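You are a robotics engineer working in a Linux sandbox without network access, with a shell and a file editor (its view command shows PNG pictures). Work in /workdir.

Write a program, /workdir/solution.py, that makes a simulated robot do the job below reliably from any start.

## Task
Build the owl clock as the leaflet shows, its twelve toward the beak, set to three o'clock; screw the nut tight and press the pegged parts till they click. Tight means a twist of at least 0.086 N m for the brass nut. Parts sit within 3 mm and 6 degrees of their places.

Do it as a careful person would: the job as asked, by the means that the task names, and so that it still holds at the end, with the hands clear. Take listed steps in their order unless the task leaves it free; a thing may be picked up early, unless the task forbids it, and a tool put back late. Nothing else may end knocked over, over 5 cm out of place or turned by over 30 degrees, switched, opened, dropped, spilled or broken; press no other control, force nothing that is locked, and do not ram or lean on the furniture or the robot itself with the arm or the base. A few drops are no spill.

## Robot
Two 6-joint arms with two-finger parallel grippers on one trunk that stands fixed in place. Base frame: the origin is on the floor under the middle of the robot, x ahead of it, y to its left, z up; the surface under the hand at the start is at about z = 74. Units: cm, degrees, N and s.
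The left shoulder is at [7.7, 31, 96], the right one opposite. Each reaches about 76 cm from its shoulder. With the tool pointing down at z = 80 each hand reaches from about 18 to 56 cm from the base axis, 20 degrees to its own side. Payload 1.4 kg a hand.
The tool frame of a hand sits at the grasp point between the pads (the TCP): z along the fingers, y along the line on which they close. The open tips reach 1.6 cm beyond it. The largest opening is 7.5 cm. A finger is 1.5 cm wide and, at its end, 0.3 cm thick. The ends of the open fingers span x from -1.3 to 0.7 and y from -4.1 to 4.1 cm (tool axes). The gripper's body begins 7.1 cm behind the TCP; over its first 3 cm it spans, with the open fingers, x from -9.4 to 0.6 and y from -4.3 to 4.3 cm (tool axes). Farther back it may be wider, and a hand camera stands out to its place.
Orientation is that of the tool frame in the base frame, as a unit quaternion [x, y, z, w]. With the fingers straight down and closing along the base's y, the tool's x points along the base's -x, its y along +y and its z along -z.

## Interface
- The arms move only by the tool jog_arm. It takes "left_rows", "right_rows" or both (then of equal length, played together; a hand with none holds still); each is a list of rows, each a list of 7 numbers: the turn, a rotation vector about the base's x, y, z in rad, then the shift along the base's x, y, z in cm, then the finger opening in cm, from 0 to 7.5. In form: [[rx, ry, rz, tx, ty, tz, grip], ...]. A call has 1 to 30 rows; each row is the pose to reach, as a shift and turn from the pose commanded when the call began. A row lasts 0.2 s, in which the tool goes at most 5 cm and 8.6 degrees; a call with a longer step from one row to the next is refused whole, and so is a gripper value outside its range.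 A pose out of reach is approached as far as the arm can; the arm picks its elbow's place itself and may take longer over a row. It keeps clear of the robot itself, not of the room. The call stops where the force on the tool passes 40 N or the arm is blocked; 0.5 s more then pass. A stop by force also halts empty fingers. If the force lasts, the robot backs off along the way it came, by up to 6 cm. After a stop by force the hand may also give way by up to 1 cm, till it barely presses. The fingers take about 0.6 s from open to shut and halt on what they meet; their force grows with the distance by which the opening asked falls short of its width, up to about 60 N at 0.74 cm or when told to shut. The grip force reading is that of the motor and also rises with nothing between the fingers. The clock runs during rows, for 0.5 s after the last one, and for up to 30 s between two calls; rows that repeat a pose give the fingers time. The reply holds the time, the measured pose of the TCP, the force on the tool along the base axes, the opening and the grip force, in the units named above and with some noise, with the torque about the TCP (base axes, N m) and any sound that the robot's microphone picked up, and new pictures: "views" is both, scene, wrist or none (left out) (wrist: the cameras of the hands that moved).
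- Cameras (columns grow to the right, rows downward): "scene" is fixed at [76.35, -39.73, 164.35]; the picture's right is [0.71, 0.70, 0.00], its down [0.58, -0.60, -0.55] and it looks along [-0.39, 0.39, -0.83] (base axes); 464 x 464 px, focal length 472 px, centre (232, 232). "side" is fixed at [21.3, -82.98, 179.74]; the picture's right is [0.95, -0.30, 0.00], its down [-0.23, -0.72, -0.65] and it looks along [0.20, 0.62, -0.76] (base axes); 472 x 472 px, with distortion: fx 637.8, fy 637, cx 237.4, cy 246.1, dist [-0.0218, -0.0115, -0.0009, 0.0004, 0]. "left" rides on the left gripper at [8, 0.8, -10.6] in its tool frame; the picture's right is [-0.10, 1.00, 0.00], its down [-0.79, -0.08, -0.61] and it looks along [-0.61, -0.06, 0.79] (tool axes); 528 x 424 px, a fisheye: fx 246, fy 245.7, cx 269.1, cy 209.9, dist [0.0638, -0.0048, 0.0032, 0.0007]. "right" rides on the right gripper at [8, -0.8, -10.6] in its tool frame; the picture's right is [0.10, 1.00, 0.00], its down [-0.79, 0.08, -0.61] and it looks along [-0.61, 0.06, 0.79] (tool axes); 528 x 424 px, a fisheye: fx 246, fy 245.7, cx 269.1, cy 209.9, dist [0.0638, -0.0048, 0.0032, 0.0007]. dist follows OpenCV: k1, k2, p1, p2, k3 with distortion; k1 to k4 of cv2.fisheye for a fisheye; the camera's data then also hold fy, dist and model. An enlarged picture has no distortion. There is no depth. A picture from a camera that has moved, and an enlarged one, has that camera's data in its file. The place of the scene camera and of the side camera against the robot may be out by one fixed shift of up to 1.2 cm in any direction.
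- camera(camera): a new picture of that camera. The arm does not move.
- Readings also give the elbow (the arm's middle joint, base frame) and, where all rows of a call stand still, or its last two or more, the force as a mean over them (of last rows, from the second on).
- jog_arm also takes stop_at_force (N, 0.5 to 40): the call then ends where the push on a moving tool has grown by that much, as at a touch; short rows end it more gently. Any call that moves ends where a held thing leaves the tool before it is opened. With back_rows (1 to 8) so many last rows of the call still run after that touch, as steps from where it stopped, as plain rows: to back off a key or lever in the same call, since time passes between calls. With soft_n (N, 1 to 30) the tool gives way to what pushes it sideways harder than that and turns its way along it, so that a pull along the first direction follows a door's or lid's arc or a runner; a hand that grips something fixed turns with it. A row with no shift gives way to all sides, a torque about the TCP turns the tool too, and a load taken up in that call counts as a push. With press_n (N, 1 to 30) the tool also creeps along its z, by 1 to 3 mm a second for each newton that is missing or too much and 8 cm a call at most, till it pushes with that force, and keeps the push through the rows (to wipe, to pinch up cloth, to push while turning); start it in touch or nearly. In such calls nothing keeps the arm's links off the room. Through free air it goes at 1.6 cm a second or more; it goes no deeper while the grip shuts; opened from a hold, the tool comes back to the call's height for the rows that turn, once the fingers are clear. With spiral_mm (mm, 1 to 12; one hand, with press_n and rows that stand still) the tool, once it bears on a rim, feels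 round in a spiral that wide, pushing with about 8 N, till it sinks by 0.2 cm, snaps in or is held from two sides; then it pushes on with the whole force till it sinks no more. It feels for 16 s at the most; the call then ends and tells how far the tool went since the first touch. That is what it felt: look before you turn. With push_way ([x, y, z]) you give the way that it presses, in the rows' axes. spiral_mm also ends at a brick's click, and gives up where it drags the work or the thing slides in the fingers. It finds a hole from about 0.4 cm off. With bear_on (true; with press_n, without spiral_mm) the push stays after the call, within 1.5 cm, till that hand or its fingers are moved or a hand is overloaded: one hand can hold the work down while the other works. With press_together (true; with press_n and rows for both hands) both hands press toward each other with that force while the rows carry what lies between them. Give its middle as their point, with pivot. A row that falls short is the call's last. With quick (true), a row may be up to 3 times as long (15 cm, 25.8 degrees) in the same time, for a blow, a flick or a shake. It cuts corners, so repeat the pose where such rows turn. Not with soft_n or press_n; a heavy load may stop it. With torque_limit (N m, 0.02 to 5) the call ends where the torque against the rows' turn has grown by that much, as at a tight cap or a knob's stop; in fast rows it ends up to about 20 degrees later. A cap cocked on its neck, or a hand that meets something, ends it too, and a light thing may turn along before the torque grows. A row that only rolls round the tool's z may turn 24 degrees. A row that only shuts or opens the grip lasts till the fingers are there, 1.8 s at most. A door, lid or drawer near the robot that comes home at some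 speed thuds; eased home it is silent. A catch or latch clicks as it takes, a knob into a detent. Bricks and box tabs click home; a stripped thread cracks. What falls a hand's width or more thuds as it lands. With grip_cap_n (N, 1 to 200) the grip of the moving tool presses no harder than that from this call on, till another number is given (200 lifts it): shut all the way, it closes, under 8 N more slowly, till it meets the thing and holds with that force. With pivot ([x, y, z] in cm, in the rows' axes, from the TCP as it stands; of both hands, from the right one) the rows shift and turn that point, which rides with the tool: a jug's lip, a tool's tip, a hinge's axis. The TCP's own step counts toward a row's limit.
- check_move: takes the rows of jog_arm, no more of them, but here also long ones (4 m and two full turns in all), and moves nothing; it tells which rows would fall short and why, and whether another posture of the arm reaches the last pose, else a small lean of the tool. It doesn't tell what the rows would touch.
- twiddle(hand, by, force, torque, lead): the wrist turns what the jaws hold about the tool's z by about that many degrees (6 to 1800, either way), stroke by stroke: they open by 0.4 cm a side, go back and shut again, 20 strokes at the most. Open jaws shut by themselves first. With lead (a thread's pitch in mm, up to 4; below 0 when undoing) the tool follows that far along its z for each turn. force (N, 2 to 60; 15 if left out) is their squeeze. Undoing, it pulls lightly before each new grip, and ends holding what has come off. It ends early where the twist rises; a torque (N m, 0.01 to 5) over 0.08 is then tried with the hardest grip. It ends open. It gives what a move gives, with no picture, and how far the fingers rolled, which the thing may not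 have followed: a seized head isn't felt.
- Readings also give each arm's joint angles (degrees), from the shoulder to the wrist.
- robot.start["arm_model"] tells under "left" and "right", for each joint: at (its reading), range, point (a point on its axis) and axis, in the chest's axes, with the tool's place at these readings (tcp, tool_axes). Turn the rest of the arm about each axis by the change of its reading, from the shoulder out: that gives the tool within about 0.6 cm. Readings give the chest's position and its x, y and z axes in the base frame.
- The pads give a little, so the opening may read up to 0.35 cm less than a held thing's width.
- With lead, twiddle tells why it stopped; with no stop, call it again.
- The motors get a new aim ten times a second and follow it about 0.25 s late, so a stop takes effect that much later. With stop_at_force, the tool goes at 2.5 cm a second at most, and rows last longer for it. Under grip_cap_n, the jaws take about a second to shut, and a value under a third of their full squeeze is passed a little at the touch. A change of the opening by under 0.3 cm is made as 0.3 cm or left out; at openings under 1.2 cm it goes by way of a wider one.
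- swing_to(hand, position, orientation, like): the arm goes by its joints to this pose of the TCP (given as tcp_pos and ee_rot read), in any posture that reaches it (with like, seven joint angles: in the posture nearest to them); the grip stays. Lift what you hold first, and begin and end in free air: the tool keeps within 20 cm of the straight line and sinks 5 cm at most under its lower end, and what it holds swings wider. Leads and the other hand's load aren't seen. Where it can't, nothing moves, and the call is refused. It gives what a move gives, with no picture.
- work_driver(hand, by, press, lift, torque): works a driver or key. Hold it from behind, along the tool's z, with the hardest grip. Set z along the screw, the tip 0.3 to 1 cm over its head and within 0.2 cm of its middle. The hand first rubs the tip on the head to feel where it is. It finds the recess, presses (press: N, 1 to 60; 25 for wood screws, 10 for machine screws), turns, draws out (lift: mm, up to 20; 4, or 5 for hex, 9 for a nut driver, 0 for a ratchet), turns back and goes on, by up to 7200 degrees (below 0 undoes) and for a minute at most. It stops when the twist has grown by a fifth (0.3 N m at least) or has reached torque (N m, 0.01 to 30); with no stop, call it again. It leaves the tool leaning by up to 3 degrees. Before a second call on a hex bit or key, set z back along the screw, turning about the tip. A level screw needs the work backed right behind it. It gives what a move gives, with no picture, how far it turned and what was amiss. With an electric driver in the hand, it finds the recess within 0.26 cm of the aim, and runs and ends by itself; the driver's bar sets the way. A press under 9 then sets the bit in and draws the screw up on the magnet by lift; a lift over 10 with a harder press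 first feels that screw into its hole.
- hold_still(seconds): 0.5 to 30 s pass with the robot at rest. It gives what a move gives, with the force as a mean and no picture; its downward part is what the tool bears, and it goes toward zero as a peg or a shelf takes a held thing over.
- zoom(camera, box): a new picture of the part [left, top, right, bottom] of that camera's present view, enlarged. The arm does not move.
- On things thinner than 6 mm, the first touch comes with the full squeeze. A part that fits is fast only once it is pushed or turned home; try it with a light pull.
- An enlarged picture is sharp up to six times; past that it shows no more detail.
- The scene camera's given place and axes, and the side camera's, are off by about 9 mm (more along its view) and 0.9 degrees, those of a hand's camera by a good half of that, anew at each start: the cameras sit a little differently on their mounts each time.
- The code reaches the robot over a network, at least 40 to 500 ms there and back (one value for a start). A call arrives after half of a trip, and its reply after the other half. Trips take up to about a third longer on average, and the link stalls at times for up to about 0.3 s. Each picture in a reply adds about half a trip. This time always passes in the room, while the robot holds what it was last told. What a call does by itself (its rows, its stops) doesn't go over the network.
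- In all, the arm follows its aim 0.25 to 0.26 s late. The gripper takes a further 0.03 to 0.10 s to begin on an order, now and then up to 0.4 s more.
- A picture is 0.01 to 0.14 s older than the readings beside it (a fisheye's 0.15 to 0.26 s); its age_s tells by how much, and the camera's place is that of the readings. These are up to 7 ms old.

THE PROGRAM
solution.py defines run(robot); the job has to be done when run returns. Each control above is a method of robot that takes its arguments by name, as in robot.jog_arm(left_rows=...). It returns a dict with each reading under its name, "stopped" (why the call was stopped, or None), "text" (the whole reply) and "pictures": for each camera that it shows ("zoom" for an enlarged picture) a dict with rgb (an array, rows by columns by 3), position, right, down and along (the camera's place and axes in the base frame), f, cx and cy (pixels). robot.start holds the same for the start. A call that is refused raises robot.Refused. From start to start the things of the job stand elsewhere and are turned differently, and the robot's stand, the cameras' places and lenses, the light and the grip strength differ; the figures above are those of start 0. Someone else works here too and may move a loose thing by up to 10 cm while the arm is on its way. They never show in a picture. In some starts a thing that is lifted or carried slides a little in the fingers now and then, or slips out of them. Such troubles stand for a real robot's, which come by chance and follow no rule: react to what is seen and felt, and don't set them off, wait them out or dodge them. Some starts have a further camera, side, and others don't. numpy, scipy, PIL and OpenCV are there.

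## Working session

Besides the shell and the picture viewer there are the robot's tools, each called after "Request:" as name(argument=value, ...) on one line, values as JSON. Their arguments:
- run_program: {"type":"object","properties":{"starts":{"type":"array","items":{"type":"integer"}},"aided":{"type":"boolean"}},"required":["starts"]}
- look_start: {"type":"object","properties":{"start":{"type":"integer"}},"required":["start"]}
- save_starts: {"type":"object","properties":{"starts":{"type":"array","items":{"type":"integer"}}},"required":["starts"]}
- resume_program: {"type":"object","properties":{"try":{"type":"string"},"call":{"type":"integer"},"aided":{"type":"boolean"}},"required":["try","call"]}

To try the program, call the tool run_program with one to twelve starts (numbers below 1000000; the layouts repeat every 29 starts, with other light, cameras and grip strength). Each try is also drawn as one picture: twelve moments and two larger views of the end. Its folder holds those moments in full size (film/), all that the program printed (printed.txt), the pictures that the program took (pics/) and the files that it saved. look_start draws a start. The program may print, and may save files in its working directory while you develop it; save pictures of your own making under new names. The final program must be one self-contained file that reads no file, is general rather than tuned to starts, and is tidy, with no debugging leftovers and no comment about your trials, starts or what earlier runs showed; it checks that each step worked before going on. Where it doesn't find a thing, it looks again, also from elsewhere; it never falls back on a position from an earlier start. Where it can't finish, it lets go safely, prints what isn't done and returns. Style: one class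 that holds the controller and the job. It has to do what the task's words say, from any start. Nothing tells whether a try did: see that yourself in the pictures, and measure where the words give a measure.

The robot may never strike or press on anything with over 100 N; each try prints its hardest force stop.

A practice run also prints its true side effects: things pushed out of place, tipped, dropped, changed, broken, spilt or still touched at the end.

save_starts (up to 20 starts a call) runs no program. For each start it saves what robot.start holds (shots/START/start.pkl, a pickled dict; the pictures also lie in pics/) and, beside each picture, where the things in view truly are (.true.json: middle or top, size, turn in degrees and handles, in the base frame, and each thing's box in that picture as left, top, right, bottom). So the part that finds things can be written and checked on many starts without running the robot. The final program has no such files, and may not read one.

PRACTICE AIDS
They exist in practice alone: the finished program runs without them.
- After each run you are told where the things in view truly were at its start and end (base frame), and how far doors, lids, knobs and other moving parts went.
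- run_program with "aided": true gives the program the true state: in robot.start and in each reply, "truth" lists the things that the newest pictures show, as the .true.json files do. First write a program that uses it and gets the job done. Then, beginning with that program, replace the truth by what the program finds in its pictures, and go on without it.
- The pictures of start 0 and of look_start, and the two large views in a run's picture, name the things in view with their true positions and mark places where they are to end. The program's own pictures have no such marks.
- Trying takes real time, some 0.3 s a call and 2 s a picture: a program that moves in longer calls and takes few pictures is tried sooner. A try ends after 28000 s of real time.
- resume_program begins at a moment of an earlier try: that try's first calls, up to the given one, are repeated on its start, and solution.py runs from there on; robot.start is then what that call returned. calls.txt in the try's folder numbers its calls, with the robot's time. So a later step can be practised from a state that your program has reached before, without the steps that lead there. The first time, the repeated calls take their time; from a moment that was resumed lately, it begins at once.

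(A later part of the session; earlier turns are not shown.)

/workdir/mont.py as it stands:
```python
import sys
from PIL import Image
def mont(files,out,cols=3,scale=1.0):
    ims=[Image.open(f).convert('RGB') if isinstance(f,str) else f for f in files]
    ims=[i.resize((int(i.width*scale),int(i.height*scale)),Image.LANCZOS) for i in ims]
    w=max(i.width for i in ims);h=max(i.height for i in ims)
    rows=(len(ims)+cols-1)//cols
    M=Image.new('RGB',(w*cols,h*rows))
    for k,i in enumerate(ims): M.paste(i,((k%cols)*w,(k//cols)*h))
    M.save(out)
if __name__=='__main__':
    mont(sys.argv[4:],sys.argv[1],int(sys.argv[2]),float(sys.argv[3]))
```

```bash
cd /workdir; ls runs/040_start67 | head -40; ls runs/040_start67/fits | wc -l; ls runs/040_start67/fits | awk -F_ '$1+0>=1255 && $1+0<=1340' | head -60; cat src/b_models.py
```

```text
calls.txt
film
film.png
fits
log.txt
notes.txt
pics
printed.txt
solution.py
step0.pkl
step1.pkl
step2.pkl
step3.pkl
step4.pkl
step5.pkl
step6.pkl
step7.pkl
step8.pkl
survey.pkl
976
1258_board.jpg
1259_movement.jpg
1259_movement.pk2
1261_board.jpg
1262_movement.jpg
1262_movement.pk2
1264_movement.jpg
1264_movement.pk2
1270_movement.jpg
1270_movement.pk2
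1272_movement.jpg
1272_movement.pk2
1274_board.jpg
1275_board.jpg
1275_movement.jpg
1275_movement.pk2
1277_board.jpg
1278_board.jpg
1278_movement.jpg
1278_movement.pk2
1290_movement.jpg
1290_movement.pk2
1291_board.jpg
1294_board.jpg
1295_movement_seat.jpg
1295_movement_seat.pk2
1297_board.jpg
1311_board.jpg
1312_movement_seat.jpg
1312_movement_seat.pk2
1315_board.jpg
1335_board.jpg
1336_movement_seat.jpg
1336_movement_seat.pk2
1339_board.jpg
# ------------------------------------------------------------------ models of the things

def oval(x, y, a, b=None, n=32):
    t = (np.arange(n) + .5) * 2 * np.pi / n
    k = 2 / (1 + np.cos(np.pi / n))
    return np.c_[x + a * k * np.cos(t), y + (b or a) * k * np.sin(t)]


def circle(radius, n=32):
    return oval(0, 0, radius, n=n)


def box(x, y, a, b=None):
    return np.array([[1, 1], [-1, 1], [-1, -1], [1, -1]]) * [a, b or a] + [x, y]


def mirrored(*outlines):
    half = np.vstack(outlines)
    return np.vstack([half, half * [-1, 1]])


def stack(outline, *levels):
    """The corners of an outline repeated at some heights; a level (z, k) also scales it by k."""
    outline = np.asarray(outline, float)
    middle = (outline.max(0) + outline.min(0)) / 2
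    levels = [level if isinstance(level, tuple) else (level, 1.) for level in levels]
    return np.vstack([np.c_[middle + (outline - middle) * k, np.full(len(outline), z)] for z, k in levels])


def solid(tint, corners, lines='outline', pitch=.15, opaque=True):
    """A convex solid with sample points along its edges.

    lines says which edges show: its 'outline', the rim of its 'top', the mouth of a 'hole', or
    the 'waist' of a recess.
    """
    corners = np.asarray(corners, float)
    hull = ConvexHull(corners)
    normals = hull.equations[:, :3]
    face, corner = np.divmod(np.arange(3 * len(normals)), 3)
    other = hull.neighbors[face, corner]
    sharp = (face < other) & ((normals[face] * normals[other]).sum(1) < .999999)
    face, corner, other = face[sharp], corner[sharp], other[sharp]
    start, end = (corners[hull.simplices[face, (corner + k) % 3]] for k in (1, 2))
    swap = normals[face, 2] > normals[other, 2]
    lower, upper = np.where(swap, other, face), np.where(swap, face, other)
    counts = np.ceil(np.linalg.norm(end - start, axis=1) / pitch).astype(int).clip(1)
    edge = np.repeat(np.arange(len(counts)), counts)
    share = (np.concatenate([np.arange(n) for n in counts]) + .5) / counts[edge]
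    planes = np.unique(hull.equations.round(6), axis=0)
    middle = (corners.max(0) + corners.min(0)) / 2
    return Record(tint=tint, lines=lines, corners=corners, planes=planes, middle=middle,
                  opaque=opaque and lines in ('outline', 'top'),
                  radius=np.linalg.norm(corners - middle, axis=1).max(),
                  points=start[edge] + (end - start)[edge] * share[:, None], along=unit(end - start)[edge],
                  lower=normals[lower][edge], upper=normals[upper][edge])


def corners_of(model):
    return np.vstack([body.corners for body in model])


def middle_of(model):
    corners = corners_of(model)[:, :2]
    return (corners.max(0) + corners.min(0)) / 2


def hole(tint, outline, z):
    return solid(tint, stack(outline, z - .01, z), 'hole')


def board_model():
    ear = np.vstack([oval(8.2, 17.96, .43, n=16), [[8.82, 12], [4., 15.4]]])
    plates = oval(0, 0, 11.8, 10.5, 64), oval(0, 11, 9.2, 5.8, 48), ear, ear * [-1, 1]
    model = [solid('blue', stack(outline, 0, 1.2), 'top', .5) for outline in plates]
    walls = [box(0, -2.87, 3.02, .15)]
    pegs = [stack(box(0, 8.3, .34), 1.2, 1.8, (2.1, .8))]
    for side in (-1, 1):
        walls += [box(side * 2.87, 0, .15, 2.72), box(side * 1.97, 2.87, 1.05, .15)]
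        pegs += [stack(oval(side * 8.8, y, .28, n=12), 1.2, 1.87, (2.1, .8)) for y in (2.6, -1.2)]
        pegs += [stack(box(side * 3.4, -8.1, .34), 1.2, 1.8, (2.1, .8)),
                 stack(oval(side * 3.6, 11.5, .385, n=12), 1.2, 2.7, (2.9, .8))]
    return (model + [solid('warm', stack(wall, 1.2, 1.83), pitch=.4) for wall in walls]
            + [solid('warm', peg, pitch=.2) for peg in pegs])


def hand_model(tint, widths, lengths, bore):
    blade = mirrored([[widths[0], .5], [widths[1], lengths[0]], [.02, lengths[1]]])
    return [solid(tint, stack(circle(.787), 0, .74, (.8, .93))), solid(tint, stack(blade, 0, .25)),
            hole('light', circle(bore, 12), .8)]


def gripper_model(gap):
    """The two fingers, in the tool's frame."""
    knee = [[.796, 0, -1.222], [.796, .753, -1.222], [-2.398, 0, -1.222], [-2.398, .376, -1.222]]
    tip = [[.779, .009, 1.47], [.779, .279, 1.47], [-.292, .009, 1.508], [-.292, .279, 1.508], [-1.378, 0, .272]]
    root = [[.6, .2, -7], [.864, 3.106, -7], [-7.473, .396, -7], [-3, 3, -7]]
    return [solid('dark', (np.array(corners) + [0, gap / 2, 0]) * [1, side, 1], pitch=pitch)
            for side in (-1, 1) for corners, pitch in ((tip + knee, .1), (knee + root, .4))]


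def thinned(points, pitch):
    return points[np.unique((points / pitch).round(), axis=0, return_index=True)[1]]


FINGER_POINTS = thinned(np.vstack([body.points[body.points[:, 2] > -5] for body in gripper_model(0)[2:]]), .35)
GRIPPER_FRONT = np.array([(x, y * width, z) for y in np.linspace(-1, 1, 9) for x, width, z in
                          ((-5.5, 3.6, -3.6), (-6.8, 4, -4.8), (-8.1, 4.3, -5.9), (-9.4, 4.8, -7.1), (-9.4, 5.5, -9))])
GRIPPER_BODY = [solid('dark', stack(box(-4.4, 0, 5, 5), -25, -7.1), pitch=9)]

# A part's origin lies under its hole, and its y axis points to the owl's head when it is in place.
MODELS = dict(
    board=board_model(),
    wing=[solid('navy', stack(np.vstack([oval(0, 1.702, 1.794, 2.396), oval(0, -.763, 1.739, 2.871),
                                         oval(0, -5.406, .288, n=12)]), 0, .9), pitch=.25),
          hole('light', oval(0, 1.9, .336, n=12), .9), hole('light', oval(0, -1.9, .336, n=12), .9)],
    foot=[solid('warm', stack(mirrored(oval(.974, .806, .287, n=12), oval(1.484, -.809, .287, n=12)), 0, .9)),
          *[solid('warm', stack(oval(x, -1.197, .588, n=20), 0, .83)) for x in (-1.246, 0, 1.246)],
          hole('light', box(0, 0, .392), .9)],
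    beak=[solid('warm', stack(mirrored(oval(1.187, .705, .178, n=12), oval(0, -1.754, .178, n=12)), 0, 1.2)),
          hole('light', box(0, 0, .392), 1.2)],
    eye=[solid('any', stack(circle(2.6, 48), (0, .977), .06, .84, (.9, .977)), pitch=.4),
         hole('shade', circle(2.605, 48), .84), hole('white', circle(.436, 16), .9)],
    pupil=[solid('dark', stack(circle(1.193), 0, .92, (1.13, .85), (1.3, .55), (1.4, .1)))],
    movement=[solid('dark', stack(box(0, 0, 2.55), 0, 1.6), pitch=.25),
              solid('white', stack(box(0, 3.25, .77, .7), .3, 1.), 'top'),
              solid('brass', stack(circle(.495, 16), 1.6, 2.66, (2.9, .8)), pitch=.1),
              solid('any', stack(circle(.29, 12), 2.9, 3.65, (3.74, .8)), pitch=.1),
              solid('brass', stack(circle(.176, 12), 3.74, 5.01, (5.2, .6)), pitch=.1)],
    face=[solid('warm', stack(circle(6.104, 64), 0, 1.23, (1.4, .972)), pitch=.4, opaque=False),
          solid('warm', stack(circle(5.507, 64), .382, 1.259), 'waist', .4),
          solid('red', stack([[0, 3.198], [.573, 2.231], [-.573, 2.231]], .382, .39), 'top', .1, opaque=False),
          hole('white', circle(.548, 16), .382), solid(None, stack(circle(6.), 0, .36), pitch=9)],
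    nut=[solid('brass', stack(circle(1.21), (0, .941), .578, (.8, .91)), pitch=.3),
         hole('any', circle(1.1), .8), hole('any', circle(.53, 16), .8)],
    hour=hand_model('dark', (.393, .56), (2.296, 3.474), .299),
    minute=hand_model('red', (.298, .422), (3.784, 4.961), .197),
    cap=[solid('brass', stack(circle(.652), 0, .697, (1.1, .609)), pitch=.1)])
TWELVE_MARK = 2
SHAFT_ABOVE_FACE = MODELS['movement'][2:] + [solid(None, stack(circle(3), 1.5, 2.), pitch=9)]
FACE_COLOURS = [solid('white', stack(circle(6.), 0, .38), pitch=9), MODELS['face'][TWELVE_MARK],
                *[solid('warm', stack(oval(x, y, .5, n=6), 0, 1.4), pitch=9) for x, y in circle(5.8, 48)]]
WAIST = .45
BORES = dict(pupil=[('shade', circle(.435, 16), -.01)], cap=[('shade', circle(.2, 16), -.01)],
             beak=[('any', box(0, 0, .392), z) for z in (-.01, 1.22)])
# The ways in which a part may come to rest: the degrees by which its top has tipped toward x, after a turn about z.
STANDING = {'standing beak': (90, -90), 'toppled beak': (90, 25.8)}
FALLEN = STANDING | {'toppled pupil': (90, 0), 'overturned pupil': (180, 0),
                     'toppled cap': (90, 0), 'tipped cap': (129, 0), 'overturned cap': (180, 0)}
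ROUND, POINTERS = ('eye', 'pupil', 'nut', 'cap', 'overturned pupil', 'overturned cap'), ('hour', 'minute')


def own_kind(kind):
    """The kind of part, however it lies."""
    return kind.split()[-1]


def resting(kind):
    """The pose of a fallen part that rests with its waist over the origin."""
    tip, turn = np.array(FALLEN[kind]) * DEG
    T = spin(1, tip) @ flat(z=-WAIST, yaw=turn)
    return raised(T, -apply(T, MODELS[own_kind(kind)][0].corners)[:, 2].min())


def fallen_model(kind):
    body, T = MODELS[own_kind(kind)][0], resting(kind)
    return [solid(body.tint, apply(T, body.corners)),
            *[solid(tint, apply(T, stack(outline, z - .01, z)), pitch=.1, opaque=False)
              for tint, outline, z in BORES[own_kind(kind)]]]


MODELS |= {kind: fallen_model(kind) for kind in FALLEN}
```

```bash
cd /workdir; f=runs/040_start67/fits; python mont.py tmp/m.png 3 1 $f/1275_movement.jpg $f/1278_movement.jpg $f/1290_movement.jpg $f/1295_movement_seat.jpg $f/1312_movement_seat.jpg $f/1336_movement_seat.jpg; grep -n "^\[12[678][0-9]\]" runs/040_start67/notes.txt | cut -c1-260
```

```text
738:[1263] approach [-0.13  0.03 -0.02  0.1  -0.07  0.01] [-0.02 -0.1 ]
739:[1265] approach [-0.01 -0.02 -0.12  0.1  -0.    0.03] [-0.01 -0.01]
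740:[1268] down [ 0.16 -0.03  0.32]
741:[1275] mark board (0.95, 36) [-0.06 -0.05  0.02 -0.03  0.   -0.1 ] [38.26  7.3  -1.5   0.    0.    0.  ] [0. 0. 0.]
742:[1275] look [(0.9, 188), (0.9, 188), (0.95, 36)] [-0.02 -0.04  0.08 -0.66  0.31  0.29]
743:[1276] approach [ 0.01  0.11 -0.34  0.23  0.06 -0.18] [-0.05  0.  ]
744:[1278] mark board (0.98, 44) [-0.04 -0.02  0.01  0.01  0.01 -0.03] [38.26  7.3  -1.5   0.    0.    0.  ] [0. 0. 0.]
745:[1278] look [(0.87, 180), (0.87, 180), (0.98, 44)] [-0.02 -0.04  0.08 -0.65  0.24  0.33]
```

View /workdir/tmp/m.png

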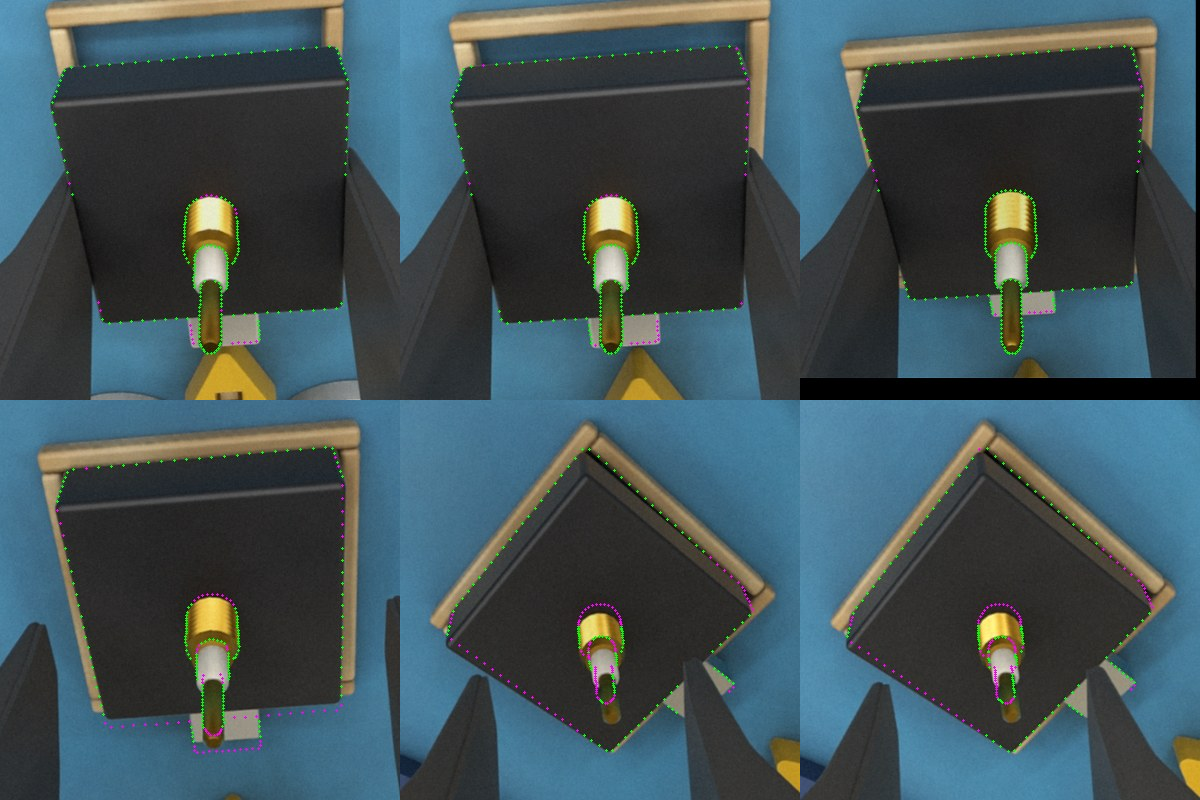

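```bash
cd /workdir; for d in runs/0{27,28,29,30,32,34,36,38,40}_start*; do [ -f $d/log.txt ] && awk -v d=$d '/dip movement/{p=1} p&&/dip movement|push|snap|seat movement|slid|SLID/{printf "%s | ", $0} /DONE 9|GAVE UP/{if(p){print " <<" d; p=0}}' $d/log.txt | sed -E 's/\[[0-9]+\] //g; s/ +/ /g; s/jog_arm None \| heard: //g; s/push ([0-9]+) \[[^]]*\] /p\1:/g' | cut -c1-250; done
```

```text
dip movement 0 1 [0.06 0.11] 0.1 0.11 | dip movement 1 1 [-0.06 -0.04] 0.47 0.47 | p5:77.71 | p9:77.66 | p13:77.61 | snap | p17:77.47 | seat movement 0.82 [ 0.01 -0.04 0.11 -0.19 0.15 0.02] -0.01 [([-0.03, 0.04, 1.2, 0.0], 0)] | <<runs/027_start3
dip movement 0 1 [ 0.07 -0.1 ] -0.13 -0.08 | SLID movement [-0.02 -0. -0.35 0.17 0.49 -0.28] 0.8 | dip movement 1 2 [0.07 0.12] 0.21 0.25 | p5:77.88 | p9:77.71 | p13:77.68 | p17:77.61 | p21:77.52 | p25:77.31 | seat movement 0.15 [ 0.31 -0.02 0.22 1.8
dip movement 0 0 [0. 0.05] 0.51 0.51 | p5:77.55 | p9:77.5 | p13:77.43 | snap | p17:77.3 | seat movement 0.81 [-0.01 -0.04 0.12 -0.15 0.12 0.21] -0.01 [([-0.11, 0.05, 1.2, 0.0], 0)] | <<runs/027_start7
dip movement 0 2 [0.01 0.06] 0.04 0.08 | dip movement 1 2 [-0.07 0.07] 0.44 0.44 | p5:77.63 | p9:77.55 | p13:77.44 | snap | p17:77.26 | seat movement 0.81 [ 0.01 0.06 0.04 0.39 -0.04 0.13] 0.08 [([0.06, 0.05, 1.2, 1.0], 0)] | <<runs/028_start12
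dip movement 0 1 [-0.03 -0.08] -0.07 0.24 | dip movement 1 0 [-0. 0.08] 0.17 0.28 | dip movement 2 0 [-0.01 -0.02] 0.2 0.56 | p5:77.3 | p9:77.25 | p13:77.16 | p17:76.95 | p21:76.86 | p25:76.44 | dip movement 0 1 [0.07 0.1 ] 0.46 0.46 | p5:77.34 | p9:
dip movement 0 1 [-0.1 0.02] 0.48 0.48 | p5:77.5 | p9:77.44 | p13:77.39 | p17:77.37 | p21:77.28 | p25:76.96 | seat movement 0.88 [0.05 0.02 0.15 0.08 0.09 0.28] 0.02 [([-0.07, -0.05, 1.3, 0.0], 0)] | p6:78.98 | p12:78.94 | p17:78.8 | p22:78.69 | p26:
dip movement 0 1 [ 0.01 -0.07] 0.08 0.11 | dip movement 1 1 [-0.03 0.03] 0.58 0.58 | p5:77.78 | p9:77.72 | p13:77.64 | snap | p17:77.49 | seat movement 0.8 [-0.02 -0.06 0.16 -0.09 -0.02 0.13] -0.07 [([-0.06, -0.07, 1.2, 0.0], 0)] | <<runs/030_start0
dip movement 0 2 [-0.05 -0.05] -0.22 -0.2 | dip movement 1 1 [ 0.03 -0.06] -0.04 0.01 | dip movement 2 0 [ 0.01 -0. ] 0.01 0.05 | dip movement 3 0 [-0.05 0.05] 0.41 0.41 | p5:77.84 | p9:77.73 | p13:77.67 | p17:77.62 | snap | p21:77.4 | seat movement 
dip movement 0 3 [-0.06 -0.01] 0.49 0.49 | p5:78.01 | p9:77.96 | snap | p13:77.84 | seat movement 0.79 [ 0.01 -0.03 0.08 -0.14 0.08 0. ] 0.03 [([0.06, -0.05, 1.2, 0.0], 0)] | <<runs/030_start5
dip movement 0 0 [-0.01 -0.05] 0.51 0.51 | p5:77.89 | p9:77.83 | snap | p13:77.73 | seat movement 0.82 [-0.01 -0.05 0.08 -0.17 -0.05 0.21] 0.04 [([0.01, -0.06, 1.2, 0.0], 0)] | <<runs/030_start8
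dip movement 0 1 [-0. -0.03] 0 0.49 | p5:77.81 | p9:77.78 | p13:77.73 | snap | p17:77.61 | seat movement 0.92 [-0.02 -0.04 0.07 -0.38 0.05 -0.02] 0.03 [([0.08, -0.02, 1.2, 0.0], 0)] | <<runs/032_start42
dip movement 0 3 [-0.08 -0.04] 0 0.45 | p5:77.8 | p9:77.72 | p13:77.65 | p17:77.52 | snap | p21:77.32 | seat movement 0.85 [-0.01 -0.06 0.18 -0.26 0.05 0.25] -0.07 [([-0.03, -0.06, 1.2, 1.0], 0)] | <<runs/034_start30
dip movement 0 1 [-0.01 0.04] 0 0.46 | p5:77.83 | p9:77.78 | p13:77.68 | snap | p17:77.57 | seat movement 0.85 [ 0.01 -0.04 0.13 -0.25 0.13 0.07] -0.03 [([-0.03, 0.04, 1.2, 0.0], 0)] | <<runs/034_start32
dip movement 0 2 [-0.03 -0.06] 0 0.44 | p5:77.72 | p9:77.63 | p13:77.52 | snap | p17:77.33 | seat movement 0.85 [ 0.05 0.01 0.06 0.45 -0.07 -0.22] 0.01 [([0.05, -0.07, 1.2, 0.0], 0)] | <<runs/034_start33
dip movement 0 2 [-0.02 -0.02] 0 0.1 | dip movement 1 4 [-0.04 -0.01] 0 0.48 | p5:78.51 | p9:78.45 | p13:78.35 | p17:78.31 | snap | p21:78.15 | seat movement 0.77 [ 0.04 0.05 0.07 0.03 -0.09 0.83] -0.03 [([-0.05, -0.06, 1.2, 0.0], 0)] | <<runs/034_st
dip movement 0 1 [-0.08 -0. ] 0 0.45 | p5:77.92 | p9:77.87 | p13:77.82 | snap | p17:77.69 | seat movement 0.8 [-0. -0.03 0.09 -0.09 0.11 0.13] 0.0 [([-0.11, 0.05, 1.2, 0.0], 0)] | <<runs/034_start36
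dip movement 0 2 [0.03 0. ] 0 0.52 | p5:78.02 | p9:77.97 | p13:77.92 | snap | p17:77.81 | seat movement 0.83 [ 0.01 -0.04 0.11 -0.06 0.23 0.12] -0.03 [([0.03, -0.06, 1.2, 0.0], 0)] | <<runs/034_start38
dip movement 0 5 [ 0.01 -0. ] 0 0.05 | dip movement 1 1 [-0.05 -0.02] 0 0.1 | dip movement 2 1 [ 0.12 -0.03] 0 0.07 | dip movement 3 5 [-0.13 -0. ] 0 0.08 | dip movement 4 3 [0.02 0.07] 0 0.08 | dip movement 5 1 [-0.25 -0.02] 0 0.07 | dip movement 6 
dip movement 0 1 [-0.06 -0.03] 0 0.47 | p5:77.81 | p9:77.71 | p13:77.63 | snap | p17:77.52 | seat movement 0.81 [-0.01 -0.07 0.13 -0.21 0.03 0.23] -0.01 [([0.06, 0.03, 1.2, 0.0], 0)] | <<runs/036_start30
dip movement 0 3 [-0.03 -0. ] 0 0.04 | dip movement 1 1 [0.08 0.02] 0 0.12 | dip movement 2 1 [-0.11 0.08] 0 0.05 | dip movement 3 0 [-0.13 -0.1 ] 0 0.09 | dip movement 4 0 [ 0.02 -0.11] 0 0.07 | dip movement 5 1 [0.09 0.05] 0 0.07 | dip movement 6 2
dip movement 0 2 [-0.01 -0.06] 0 0.07 | dip movement 1 3 [-0.09 0. ] 0 0.05 | dip movement 2 1 [0.04 0.04] 0 0.07 | dip movement 3 1 [0.17 0.04] 0 0.1 | dip movement 4 3 [-0.22 -0.05] 0 0.09 | dip movement 5 2 [-0.04 0.13] 0 0.07 | dip movement 6 2 [
dip movement 0 1 [0.04 0.01] 0 0.48 | p5:77.75 | p9:77.7 | p13:77.63 | snap | p17:77.48 | seat movement 0.81 [-0.01 -0.05 0.11 -0.27 0.05 0.05] -0.02 [([0.02, 0.04, 1.2, 0.0], 0)] | <<runs/036_start37
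dip movement 0 0 [-0.02 -0.03] 0 0.53 | p5:77.73 | p9:77.63 | p13:77.55 | snap | p17:77.41 | seat movement 0.85 [ 0.02 -0.03 0.16 -0.23 0.18 0.32] -0.07 [([0.0, -0.05, 1.2, 0.0], 0)] | <<runs/036_start40
dip movement 0 5 [ 0. -0.02] 0 0.04 | dip movement 1 1 [-0.11 -0.03] 0 0.46 | p5:77.84 | p9:77.74 | p13:77.64 | snap | p17:77.47 | seat movement 0.82 [0. 0.05 0.08 0.37 0.01 0.01] -0.01 [([0.06, 0.05, 1.2, 1.0], 0)] | <<runs/036_start41
dip movement 0 0 [-0.04 0.02] 0 0.48 | p5:77.97 | p9:77.9 | p13:77.86 | snap | p17:77.75 | seat movement 0.81 [-0. -0.04 0.11 -0.24 0.13 0.07] 0.0 [([0.09, -0.02, 1.2, 1.0], 0)] | <<runs/036_start42
dip movement 0 0 [-0.04 0.02] 0 0.46 | p5:77.87 | p9:77.8 | p13:77.75 | p17:77.69 | snap | p21:77.53 | seat movement 0.88 [-0.03 -0.01 0.09 -0.22 -0.08 -0.04] -0.0 [([0.06, -0.05, 1.2, 0.0], 0)] | <<runs/038_start60
dip movement 0 1 [-0.02 -0.04] 0 0.5 | p5:77.8 | p9:77.71 | p13:77.61 | snap | p17:77.44 | seat movement 0.79 [ 0.02 -0.05 0.19 -0.2 -0.1 0.08] -0.08 [([0.03, -0.06, 1.2, 0.0], 0)] | <<runs/038_start67
dip movement 0 5 [0.06 0.01] 0 0.55 | p5:78.64 | p9:78.62 | snap | p13:78.51 | seat movement 0.91 [-0.04 -0.01 0.06 -0.23 0.4 -0.11] -0.02 [([0.01, -0.05, 1.2, 1.0], 0)] | <<runs/040_start43
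dip movement 0 3 [-0.04 0.08] 0 0.07 | dip movement 1 2 [-0. -0.07] 0 0.11 | dip movement 2 0 [0.01 0.03] 0 0.47 | p5:77.85 | p9:77.81 | p13:77.74 | snap | p17:77.6 | seat movement 0.91 [-0.02 -0.01 0.1 -0.14 -0.05 0.04] -0.01 [([0.06, 0.05, 1.2, 0.0
dip movement 0 3 [-0.02 -0.01] 0 0.4 | p5:78.01 | p9:77.91 | p13:77.83 | snap | p17:77.65 | seat movement 0.82 [ 0.05 0.01 0.02 0.46 -0.01 -0. ] 0.04 [([-0.01, -0.02, 1.2, 1.0], 0)] | <<runs/040_start62
dip movement 0 0 [-0.04 -0.03] 0 0.47 | p5:77.44 | p9:77.42 | p13:77.38 | p17:77.34 | p21:77.3 | p25:77.09 | SLID movement [ 0.03 -0. 0.24 0.29 -6.97 0.06] 0.69 0.94 | seat movement 0.68 [-0. -0.16 0.16 -0.84 -0.21 0.33] 0.3 [([-0.08, 0.04, 1.2, 0.0]
```

```bash
cd /workdir; cat src/d_controller.py
```

```text
# ------------------------------------------------------------------ the controller and the job

# An arm's errors: of its base, joint zeros, sag, backlash, the tool's seat, and a rest that wanders.
BASE, ZERO, SAG, BACKLASH, SEAT, WANDER = (slice(6 * k, 6 * k + 6) for k in range(6))
ARM_SPREAD = np.r_[.7, .7, .9, np.array([.8, 1.2, .8, 1, 1, 1, 2, 2, 1.5, .01, .05, .08, .3, .3, .01,
                                         .15, .1, .06, .1, .12, .06]) * DEG,
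                   .3, .3, .3, np.array([.5, .5, 4, .05, .05, .06, .1, .08, .08]) * DEG]
ARM_USUAL = np.r_[np.zeros(15), np.array([.4, .3, 0, -.2, -.1, 0, -.03, -.13, -.02]) * DEG, np.zeros(12)]
FRICTION = np.array([.5, 1.3, 1.1, .8, .75, .75]) * DEG
STIFFNESS, PLAY = np.array([80, 80, 80, 10, 10, 10]), .2 * DEG
WAYS, RUN_UP, EASE = np.array([1, 1, 1, -1, 1, 1]), 3 * DEG, FRICTION * [.4, .6, .6, .6, .4, .6]
LEAST_ELBOW = ELBOW_BEND + 12 * DEG
REGRASP_COST = 3.
HOVER, TIGHT_SPARE = .5, .6
HELD_SPREAD = np.array([.04, .06, .04, .6 * DEG, 1.5 * DEG, 1.5 * DEG])
SLID_SPREAD = np.array([.3, .08, .3, 1.5 * DEG, 8 * DEG, 3 * DEG])
TILT_SPREAD, STEEP_TILTS = np.array([.3, .08, .08]), circle(35 * DEG, 8)
OFFSETS = np.array(list(itertools.product(np.linspace(-.36, .36, 25), repeat=2)))
JIGGLE = np.array([[0, 0, 0], [0, 0, 0], [1, 0, 0], [-1, 0, 0], [0, 1, 0], [0, -1, 0]]) * .1
CARRY_GRIP, NUT_GRIP, FIRM_GRIP = 30, 32, 55
NUT_PITCH, NUT_RUN, NUT_HOLD, NUT_TWIST = .1, .6, .36, .12
TROUBLES = InterruptedError, RuntimeError, ValueError, IndexError


@contextlib.contextmanager
def going_on():
    """Reports a setback, which is raised as an InterruptedError, and lets the work go on."""
    try:
        yield
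    except InterruptedError as setback:
        print(f'Setback: {setback}.')


class OwlClockBuilder:
    """Finds the parts, carries each to its place on the board and makes it fast."""

    def __init__(self, robot):
        self.robot = robot
        self.reply = robot.start
        self.state = np.tile(ARM_USUAL, 2)
        self.spread = np.diag(np.tile(ARM_SPREAD, 2) ** 2)
        self.arms = [self.describe_arm(index, hand) for index, hand in enumerate(HANDS)]
        self.things = []
        self.board = None
        self.steps = leaflet_steps()
        self.working = self.arms[0]
        self.clicked = False
        self.cut_short = False
        self.knocks = 0
        self.lost_at = None
        self.twists = []
        self.flaws = []
        self.known_table = np.zeros((0, 2))
        self.bad_spots = np.zeros((0, 2))

    # -------------------------------------------------------------- where the arms are

    def describe_arm(self, index, hand):
        start = self.robot.start
        model = start['arm_model'][hand]
        chest = np.subtract(start[hand + '_tcp_pos'], model['tcp'])
        shoulder = chest + [*model['point'][0][:2], model['point'][1][2]]
        q = self.joint_angles(hand, model['at'])
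        limits = np.sort([self.joint_angles(hand, ends) for ends in np.transpose(model['range'])], axis=0)
        tool = forward(shoulder, q)
        mount = inverse(tool) @ self.camera_reading(start['pictures'][hand])
        return Record(hand=hand, shoulder=shoulder, limits=limits,
                      errors=np.arange(36) + 36 * index, q=q, aim=tool, anchored=False, pull=np.zeros(6),
                      friction=np.array([FRICTION, -FRICTION]), given_mount=mount, mount=mount,
                      gap=start[hand + '_finger_gap'], grip=7.5, holds=None, approaches=0)

    @staticmethod
    def joint_angles(hand, readings):
        """The six joint angles, those of the mirrored right arm counted like the left arm's."""
        q = np.array(readings)[[0, 1, 3, 4, 5, 6]] * DEG
        return q if hand == 'left' else q * [-1, 1, 1, 1, -1, -1] + [0, 0, 0, 0, np.pi, 0]

    @staticmethod
    def camera_reading(picture):
        axes = np.array([picture['right'], picture['down'], picture['along']]).T
        return pose(picture['position'], Rotation.from_matrix(axes).as_matrix())

    @staticmethod
    def bending(errors, q, pull):
        """By how much the joints truly differ from their readings; pull tells which way each last went."""
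        pitch = np.cumsum(q[..., 1:4], -1) - [0, ELBOW_BEND, 0]
        load = np.zeros(q.shape)
        load[..., 3:0:-1] = np.cumsum((np.sin(pitch) * [7.5, 5, 1.4])[..., ::-1], -1)
        load[..., 4] = .6 * np.cos(q[..., 4]) * np.cos(pitch[..., 2])
        return errors[ZERO] + errors[SAG] * load + errors[BACKLASH] * pull + errors[WANDER]

    def tool(self, arm, state=None, q=None):
        """Where the fingers truly are, or would be at the readings q."""
        errors = (self.state if state is None else state)[arm.errors]
        q = arm.q if q is None else q
        chain = forward((0, 0, 0), q + self.bending(errors, q, arm.pull))
        return nudge(nudge(pose(arm.shoulder), errors[BASE]) @ chain, errors[SEAT])

    def camera(self, arm, state=None):
        return self.tool(arm, state) @ arm.mount

    def solve(self, arm, T, pull=0.):
        """The readings at which the fingers truly are at T (one pose or many), and the reach to spare."""
        errors = self.state[arm.errors]
        base, seat = nudge(pose(arm.shoulder), errors[BASE]), nudge(np.eye(4), errors[SEAT])
        bent, spare = backward(np.zeros(3), inverse(base) @ T @ inverse(seat))
        return bent - self.bending(errors, bent, pull), spare

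    def joints_for(self, arm, T, pull=0.):
        return self.solve(arm, T, pull)[0]

    def room(self, arm, T):
        """How freely the arm reaches T (one pose or many): 1 or more is ample, below 0 is not at all."""
        q, spare = self.solve(arm, T)
        to_limits = np.minimum(q - arm.limits[0], arm.limits[1] - q).min(-1)
        balls = (T[..., None, :3, 3] + BALL_MIDDLES @ np.swapaxes(T[..., :3, :3], -1, -2) - arm.shoulder)[..., ::2]
        to_stand = (np.linalg.norm(np.maximum(balls - STAND_EDGE, 0), axis=-1) - BALL_RADII).min(-1)
        return np.min([(spare - .3) / 3, (to_limits - 3 * DEG) / (12 * DEG), (to_stand - .8) / 3], axis=0)

    def note_joints(self, arm, q):
        keep = np.exp(-np.abs(q - arm.q).sum() / (40 * DEG))
        wander = arm.errors[WANDER]
        self.state[wander] *= keep
        self.spread[wander] *= keep
        self.spread[:, wander] *= keep
        self.spread[wander, wander] += (1 - keep ** 2) * ARM_SPREAD[WANDER] ** 2
        arm.pull = np.clip(arm.pull + (q - arm.q) / PLAY, -1, 1)
        arm.q = q

    def listen(self, reply):
        self.clicked |= any(line.startswith('heard') and ('snap' in line or 'click' in line)
                            for line in reply['text'].splitlines())
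        return reply

    def note(self, reply):
        """Takes in the readings of a reply; the TCP's place sharpens the rounded joint angles."""
        self.reply = self.listen(reply)
        for arm in self.arms:
            q = self.joint_angles(arm.hand, reply[arm.hand + '_joint angles'])
            places = np.array([forward(arm.shoulder, q + change)[:3, 3] for change in PROBES])
            slope = (places[1:] - places[0]).T / TINY
            miss = reply[arm.hand + '_tcp_pos'] - places[0]
            self.note_joints(arm, q + slope.T @ np.linalg.solve(slope @ slope.T + 100 * np.eye(3), miss))
            arm.gap = reply[arm.hand + '_finger_gap']
        return reply

    # -------------------------------------------------------------- moving

    @staticmethod
    def check_hold(arm):
        if arm.holds and arm.gap < arm.holds.width - .35:
            raise InterruptedError(f'the {arm.holds.kind} has left the fingers')

    def play(self, arm, aims, pressing=False, **options):
        """Commands the poses one a row, with rows put in where a step is too long."""
        rows = []
        for before, aim in zip([arm.aim] + aims, aims):
            step = step_between(before, aim)
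            count = int(max(np.linalg.norm(step[:3]) / 4.8, np.linalg.norm(step[3:]) / (8.3 * DEG))) + 1
            rows += [nudge(before, step * k / count) for k in range(1, count + 1)]
        for first in range(0, len(rows), 30):
            batch = rows[first:first + 30]
            numbers = [[*turn_of(aim @ inverse(arm.aim)), *(aim - arm.aim)[:3, 3], arm.grip] for aim in batch]
            reply = self.robot.jog_arm(**{arm.hand + '_rows': np.array(numbers).tolist()}, **options)
            arm.aim = batch[-1]
            self.note(reply)
            short_row = re.search(r'out of reach.*?row (\d+)', reply['text'])
            self.cut_short = bool(reply['stopped']) or 'out of reach' in reply['text']
            if self.cut_short:
                still_pressing = pressing and short_row and not reply['stopped']
                arm.aim = batch[int(short_row[1]) - 1] if still_pressing else forward(arm.shoulder, arm.q)
                arm.anchored = False
                break
        self.check_hold(arm)
        if reply['stopped'] and not pressing:
            self.knocks += 'force' in reply['stopped']
            raise (RuntimeError if self.knocks > 2 else InterruptedError)('the hand was stopped on its way')

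    def anchor(self, arm):
        """After a call that ended early, makes the commanded pose known again by commanding the present one."""
        if arm.anchored:
            return
        here = forward(arm.shoulder, arm.q)
        try:
            reply = self.robot.swing_to(hand=arm.hand, position=here[:3, 3].tolist(),
                                        orientation=Rotation.from_matrix(here[:3, :3]).as_quat().tolist(),
                                        like=list(self.reply[arm.hand + '_joint angles']))
        except self.robot.Refused:
            return
        arm.aim, arm.anchored = here, not reply['stopped']
        self.note(reply)

    def glide(self, arm, path, speed=3.5):
        """Follows a path of joint angles smoothly, each motor leading by its joint's friction."""
        path = np.array(path)
        path += np.outer(np.maximum(0, LEAST_ELBOW - path[:, 2]), [0, -.5, 1, -.5, 0, 0])
        path = np.array([arm.q, *np.clip(path, arm.limits[0] + 2.5 * DEG, arm.limits[1] - 2.5 * DEG)])
        places = np.array([forward(arm.shoulder, q)[:3, 3] for q in path])
        lengths = np.maximum(np.linalg.norm(np.diff(places, axis=0), axis=1),
                             np.linalg.norm(np.diff(path, axis=0), axis=1) / (2.5 * DEG))
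        marks = np.r_[0, np.cumsum(lengths + 1e-6)]
        left, pace, ticks = 0., .3, []
        while left < marks[-1]:
            ticks.append(marks[-1] - left)
            left += min(pace, speed, 1.2 + np.sqrt(1.2 * (marks[-1] - left)))
            pace *= 1.6
        lead = backward(arm.shoulder, arm.aim)[0] - arm.q
        rest, aims = arm.q, []
        for tick in ticks[::-1]:
            q = np.array([np.interp(tick, marks, column) for column in path.T])
            moving = np.abs(q - rest) > .08 * DEG
            lead = np.where(moving, np.where(q > rest, *arm.friction), lead + rest - q)
            rest = np.where(moving, q, rest)
            aims.append(forward(arm.shoulder, q + lead))
            lead = lead + q - rest
        self.play(arm, aims + aims[-1:])

    def line(self, arm, start, end):
        """Joint angles along the straight line between two true poses."""
        step = step_between(start, end)
        count = int(max(np.linalg.norm(step[:3]) / 2, np.linalg.norm(step[3:]) / (8 * DEG))) + 1
        return [self.joints_for(arm, nudge(start, step * k / count)) for k in range(1, count + 1)]

    def set_grip(self, arm, opening, **options):
        arm.grip = float(np.clip(opening, 0, 7.5))
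        self.play(arm, [arm.aim], **options)

    # -------------------------------------------------------------- where the things are

    def add_thing(self, kind, place, on=None):
        """Gives a thing six slots in the filter: x, y and yaw, and a rise and two tilts that are mostly nil."""
        thing = Record(kind=kind, model=MODELS[kind], slots=len(self.state) + np.arange(6),
                       on=None, z=TABLE, tilted=False, taken=None, in_hand=None, slid=False, width=0., done=False)
        self.state = np.r_[self.state, np.zeros(6)]
        self.spread = np.pad(self.spread, (0, 6))
        self.things.append(thing)
        self.put(thing, place, on)
        return thing

    def put(self, thing, place, on=None, spread=1.):
        """Takes the thing to lie level at this place, known to spread cm, on the table or on a thing."""
        local = place if on is None else inverse(self.place(on)) @ place
        thing.on, thing.z, thing.tilted = on, local[2, 3], False
        self.state[thing.slots] = local[0, 3], local[1, 3], yaw_of(local), 0, 0, 0
        self.spread[thing.slots] = self.spread[:, thing.slots] = 0
        self.loosen(thing, spread)

    def loosen(self, thing, spread):
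        turn = 1e-3 if thing.kind in ROUND else spread / (8 if thing.kind == 'board' else 3)
        self.spread[thing.slots, thing.slots] += np.r_[spread, spread, turn, TILT_SPREAD * thing.tilted] ** 2

    def tilt(self, thing, place):
        """Takes the thing to lie tilted as this pose is, at a height that is known only roughly."""
        local = place if thing.on is None else inverse(self.place(thing.on)) @ place
        tilts = unit(np.cross([0, 0, 1], local[:3, 2])) * np.arccos(min(1, local[2, 2]))
        self.state[thing.slots[[2, 4, 5]]] = yaw_of(pose(turn=-tilts) @ local), *tilts[:2]
        thing.tilted = True
        self.loosen(thing, 0)

    def place(self, thing, state=None):
        for arm in self.arms:
            if arm.holds is thing:
                return self.tool(arm, state=state) @ thing.in_hand
        x, y, yaw, rise, *tilts = (self.state if state is None else state)[thing.slots]
        local = pose((x, y, thing.z + rise), (*tilts, 0)) @ flat(yaw=yaw)
        return local if thing.on is None else self.place(thing.on, state) @ local

    def snap(self, arm, points=None):
        """A picture by the hand's camera, enlarged on the world points if some are given."""
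        if points is None:
            picture = self.listen(self.robot.camera(camera=arm.hand))['pictures'][arm.hand]
        else:
            lens = self.robot.start['pictures'][arm.hand]
            size = np.array(lens['rgb'].shape[1::-1])
            pixels = np.clip(project(lens, apply(inverse(self.camera(arm)), points)), 0, size)
            half = np.clip(np.ptp(pixels, axis=0).max() / 2, 64, 150)
            middle = np.clip((pixels.max(0) + pixels.min(0)) / 2, half + 1, size - half - 1)
            corners = [int(v) for v in np.r_[middle - half, middle + half]]
            picture = self.listen(self.robot.zoom(camera=arm.hand, box=corners))['pictures']['zoom']
        self.note_joints(arm, backward(arm.shoulder, self.camera_reading(picture) @ inverse(arm.given_mount))[0])
        return dict(picture, smooth=cv2.GaussianBlur(picture['rgb'].astype('f4'), (0, 0), .7))

    def bounds(self, thing, margin):
        """World points round a thing, that far outside it."""
        ring = stack(circle(margin, 8), 0)
        return apply(self.place(thing), (corners_of(thing.model)[:, None] + ring).reshape(-1, 3))

    @staticmethod
    def hand_screens(arm):
        """The hand and what it holds, with poses in its camera's frame."""
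        hand = inverse(arm.mount)
        held = [(arm.holds.model, hand @ arm.holds.in_hand, .12)] if arm.holds else []
        return [(gripper_model(arm.gap), hand, .1), (GRIPPER_BODY, hand, .3)] + held

    def screens(self, arm, seen):
        """What may hide a thing from the arm's camera, with poses in the camera's frame."""
        back = inverse(self.camera(arm))
        near = [thing for thing in self.lying(seen) if thing is not self.board
                and np.linalg.norm((self.place(thing) - self.place(seen))[:2, 3]) < 25]
        return (self.hand_screens(arm)[:2 if seen is arm.holds else 3]
                + [(thing.model, back @ self.place(thing), .4 if thing.kind == 'face' and not seen.on else .12)
                   for thing in near])

    @staticmethod
    def fit_floor(thing, T):
        """The covariance that the faults of a model leave in a fit at T, however sharp the picture."""
        large = thing.kind == 'board'
        depth = np.r_[inverse(T)[:3, 3], 0, 0, 0] * (.001 if large else max(.006, .012 / thing.model[0].radius))
        return np.outer(depth, depth) + np.diag(np.r_[[.012] * 3, [(.06 if large else .6) * DEG] * 3] ** 2)

    def measure(self, arm, picture, thing, span=0., near=None):
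        """Fits a lying thing in a picture and, if the fit is good, updates the filter with it.

        The thing is sought up to span from where it is thought to be, or from the pose near.
        """
        guess = inverse(self.camera(arm)) @ self.place(thing)
        slots, below = arm.errors, thing
        while below:
            slots, below = np.r_[slots, below.slots], below.on
        slope = np.zeros((6, len(self.state)))
        for slot in slots:
            state = self.state.copy()
            state[slot] += TINY
            slope[:, slot] = step_between(guess, inverse(self.camera(arm, state)) @ self.place(thing, state)) / TINY
        large, floor, screens = thing.kind == 'board', self.fit_floor(thing, guess), self.screens(arm, thing)
        start = guess if near is None else inverse(self.camera(arm)) @ near
        if span:
            turns = [0.] if thing.kind in ROUND else np.arange(-2, 3) * (1.5 if large else 6) * DEG
            start = search_plane(picture, thing.model, start, span, turns, screens)
        leeway = .3 + span + np.linalg.norm((start - guess)[:3, 3])
        loose = slope @ self.spread @ slope.T + floor
        rest = TILT_SPREAD if thing.tilted else (.02, .001, .001)
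        loose += np.diag([leeway, leeway, *rest, 1e-3 if thing.kind in ROUND else .1 + leeway / 8]) ** 2
        reaches = FAR if np.sqrt(loose[2, 2]) > .3 or not (large or span) else NEAR
        fit = fit_edges(picture, thing.model, guess, loose, screens, start, reaches)
        if fit.score < .5 or fit.count < (60 if large else 14):
            return None
        for _ in range(2):
            expected = slope @ self.spread @ slope.T + floor
            weights = np.linalg.inv(expected)
            narrowed = np.linalg.inv(fit.information + weights)
            step = narrowed @ fit.evidence
            fit.surprise = step @ weights @ step + (step - fit.step) @ fit.information @ (step - fit.step)
            if fit.surprise < 30:
                break
            log('  surprise', thing.kind, fit.surprise, fit.score, fit.count, fit.step / UNITS)
            if large and (fit.score < .62 or fit.count < 110):
                return None
            self.loosen(thing, leeway)
            self.spread[arm.errors[WANDER], arm.errors[WANDER]] += (3 * ARM_SPREAD[WANDER]) ** 2
        else:
            return None
        gain = self.spread @ slope.T @ weights
        self.state += gain @ step
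        self.spread -= gain @ (expected - narrowed) @ gain.T
        self.spread = (self.spread + self.spread.T) / 2
        return fit

    def mind_tab(self, arm, picture, part):
        """Turns the loose movement's square by quarters, so that its tab lies where the picture shows it."""
        seen = inverse(self.camera(arm)) @ self.place(part)
        marks = tab_marks(picture, seen, self.screens(arm, part))
        log('tab', marks * 100)
        self.state[part.slots[2]] += np.argmax(marks * [1.3, 1, 1, 1]) * np.pi / 2

    def measure_held(self, arm, picture=None):
        """Fits the held part in a picture: as it was taken, unless it fits clearly better as having slid."""
        def fit_with(spread, starts, reaches):
            freedom = to_part @ np.diag(spread ** 2) @ to_part.T + floor / 2
            if part.kind in ROUND:
                freedom[5] = freedom[:, 5] = [0, 0, 0, 0, 0, 1e-8]
            fit = max((fit_edges(picture, part.model, guess, freedom + floor, screens, hand @ start, reaches)
                       for start in starts), key=lambda fit: fit.score)
            weighed = np.linalg.solve(freedom + floor, fit.step)
            fit.in_hand = nudge(part.taken, freedom @ weighed)
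            fit.score *= fit.count >= 14 and fit.step @ weighed < 20
            return fit

        part, hand = arm.holds, inverse(arm.mount)
        picture = picture or self.snap(arm, self.bounds(part, 1))
        guess, to_part = hand @ part.taken, np.kron(np.eye(2), part.taken[:3, :3].T)
        floor, screens = self.fit_floor(part, guess), self.screens(arm, part)
        fit = max((fit_with(HELD_SPREAD, [part.in_hand], reaches) for reaches in (NEAR[2:], NEAR)),
                  key=lambda fit: fit.score)
        if fit.score < .85:
            slid = fit_with(SLID_SPREAD, [pose((x, 0, z), (0, tilt * DEG, 0)) @ part.taken for x in (-.5, 0, .5)
                                          for z in (0, .5) for tilt in (-10, 0, 10)], FAR)
            if slid.score > max(.5, fit.score + .12):
                log('SLID', part.kind, step_between(inverse(part.taken), inverse(slid.in_hand)) / UNITS, fit.score, slid.score)
                fit, part.taken, part.slid = slid, slid.in_hand, True
        if fit.score < .5:
            return None
        part.in_hand = fit.in_hand
        return fit

    def calibrate_camera(self, arm):
        """Finds how the camera sits on the hand from pictures of the fingers."""
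        given = inverse(arm.given_mount)
        spread = np.diag([.5, .5, .5, .007, .007, .007]) ** 2
        information, evidence, start = np.linalg.inv(spread), np.zeros(6), None
        for opening in (7.5, 4.5, 2):
            self.set_grip(arm, opening)
            model = gripper_model(arm.gap)
            tips = apply(self.tool(arm), stack(circle(arm.gap / 2 + 2), 0))
            picture = self.snap(arm, None if start is None else tips)
            fit = fit_edges(picture, model, given, spread, [(GRIPPER_BODY, given, .5)], start,
                            (25, *FAR) if start is None else NEAR)
            if fit.score > .5:
                information, evidence = information + fit.information, evidence + fit.evidence
                start = nudge(given, np.linalg.solve(information, evidence))
                arm.mount = inverse(start)
        self.set_grip(arm, 7.5)
```

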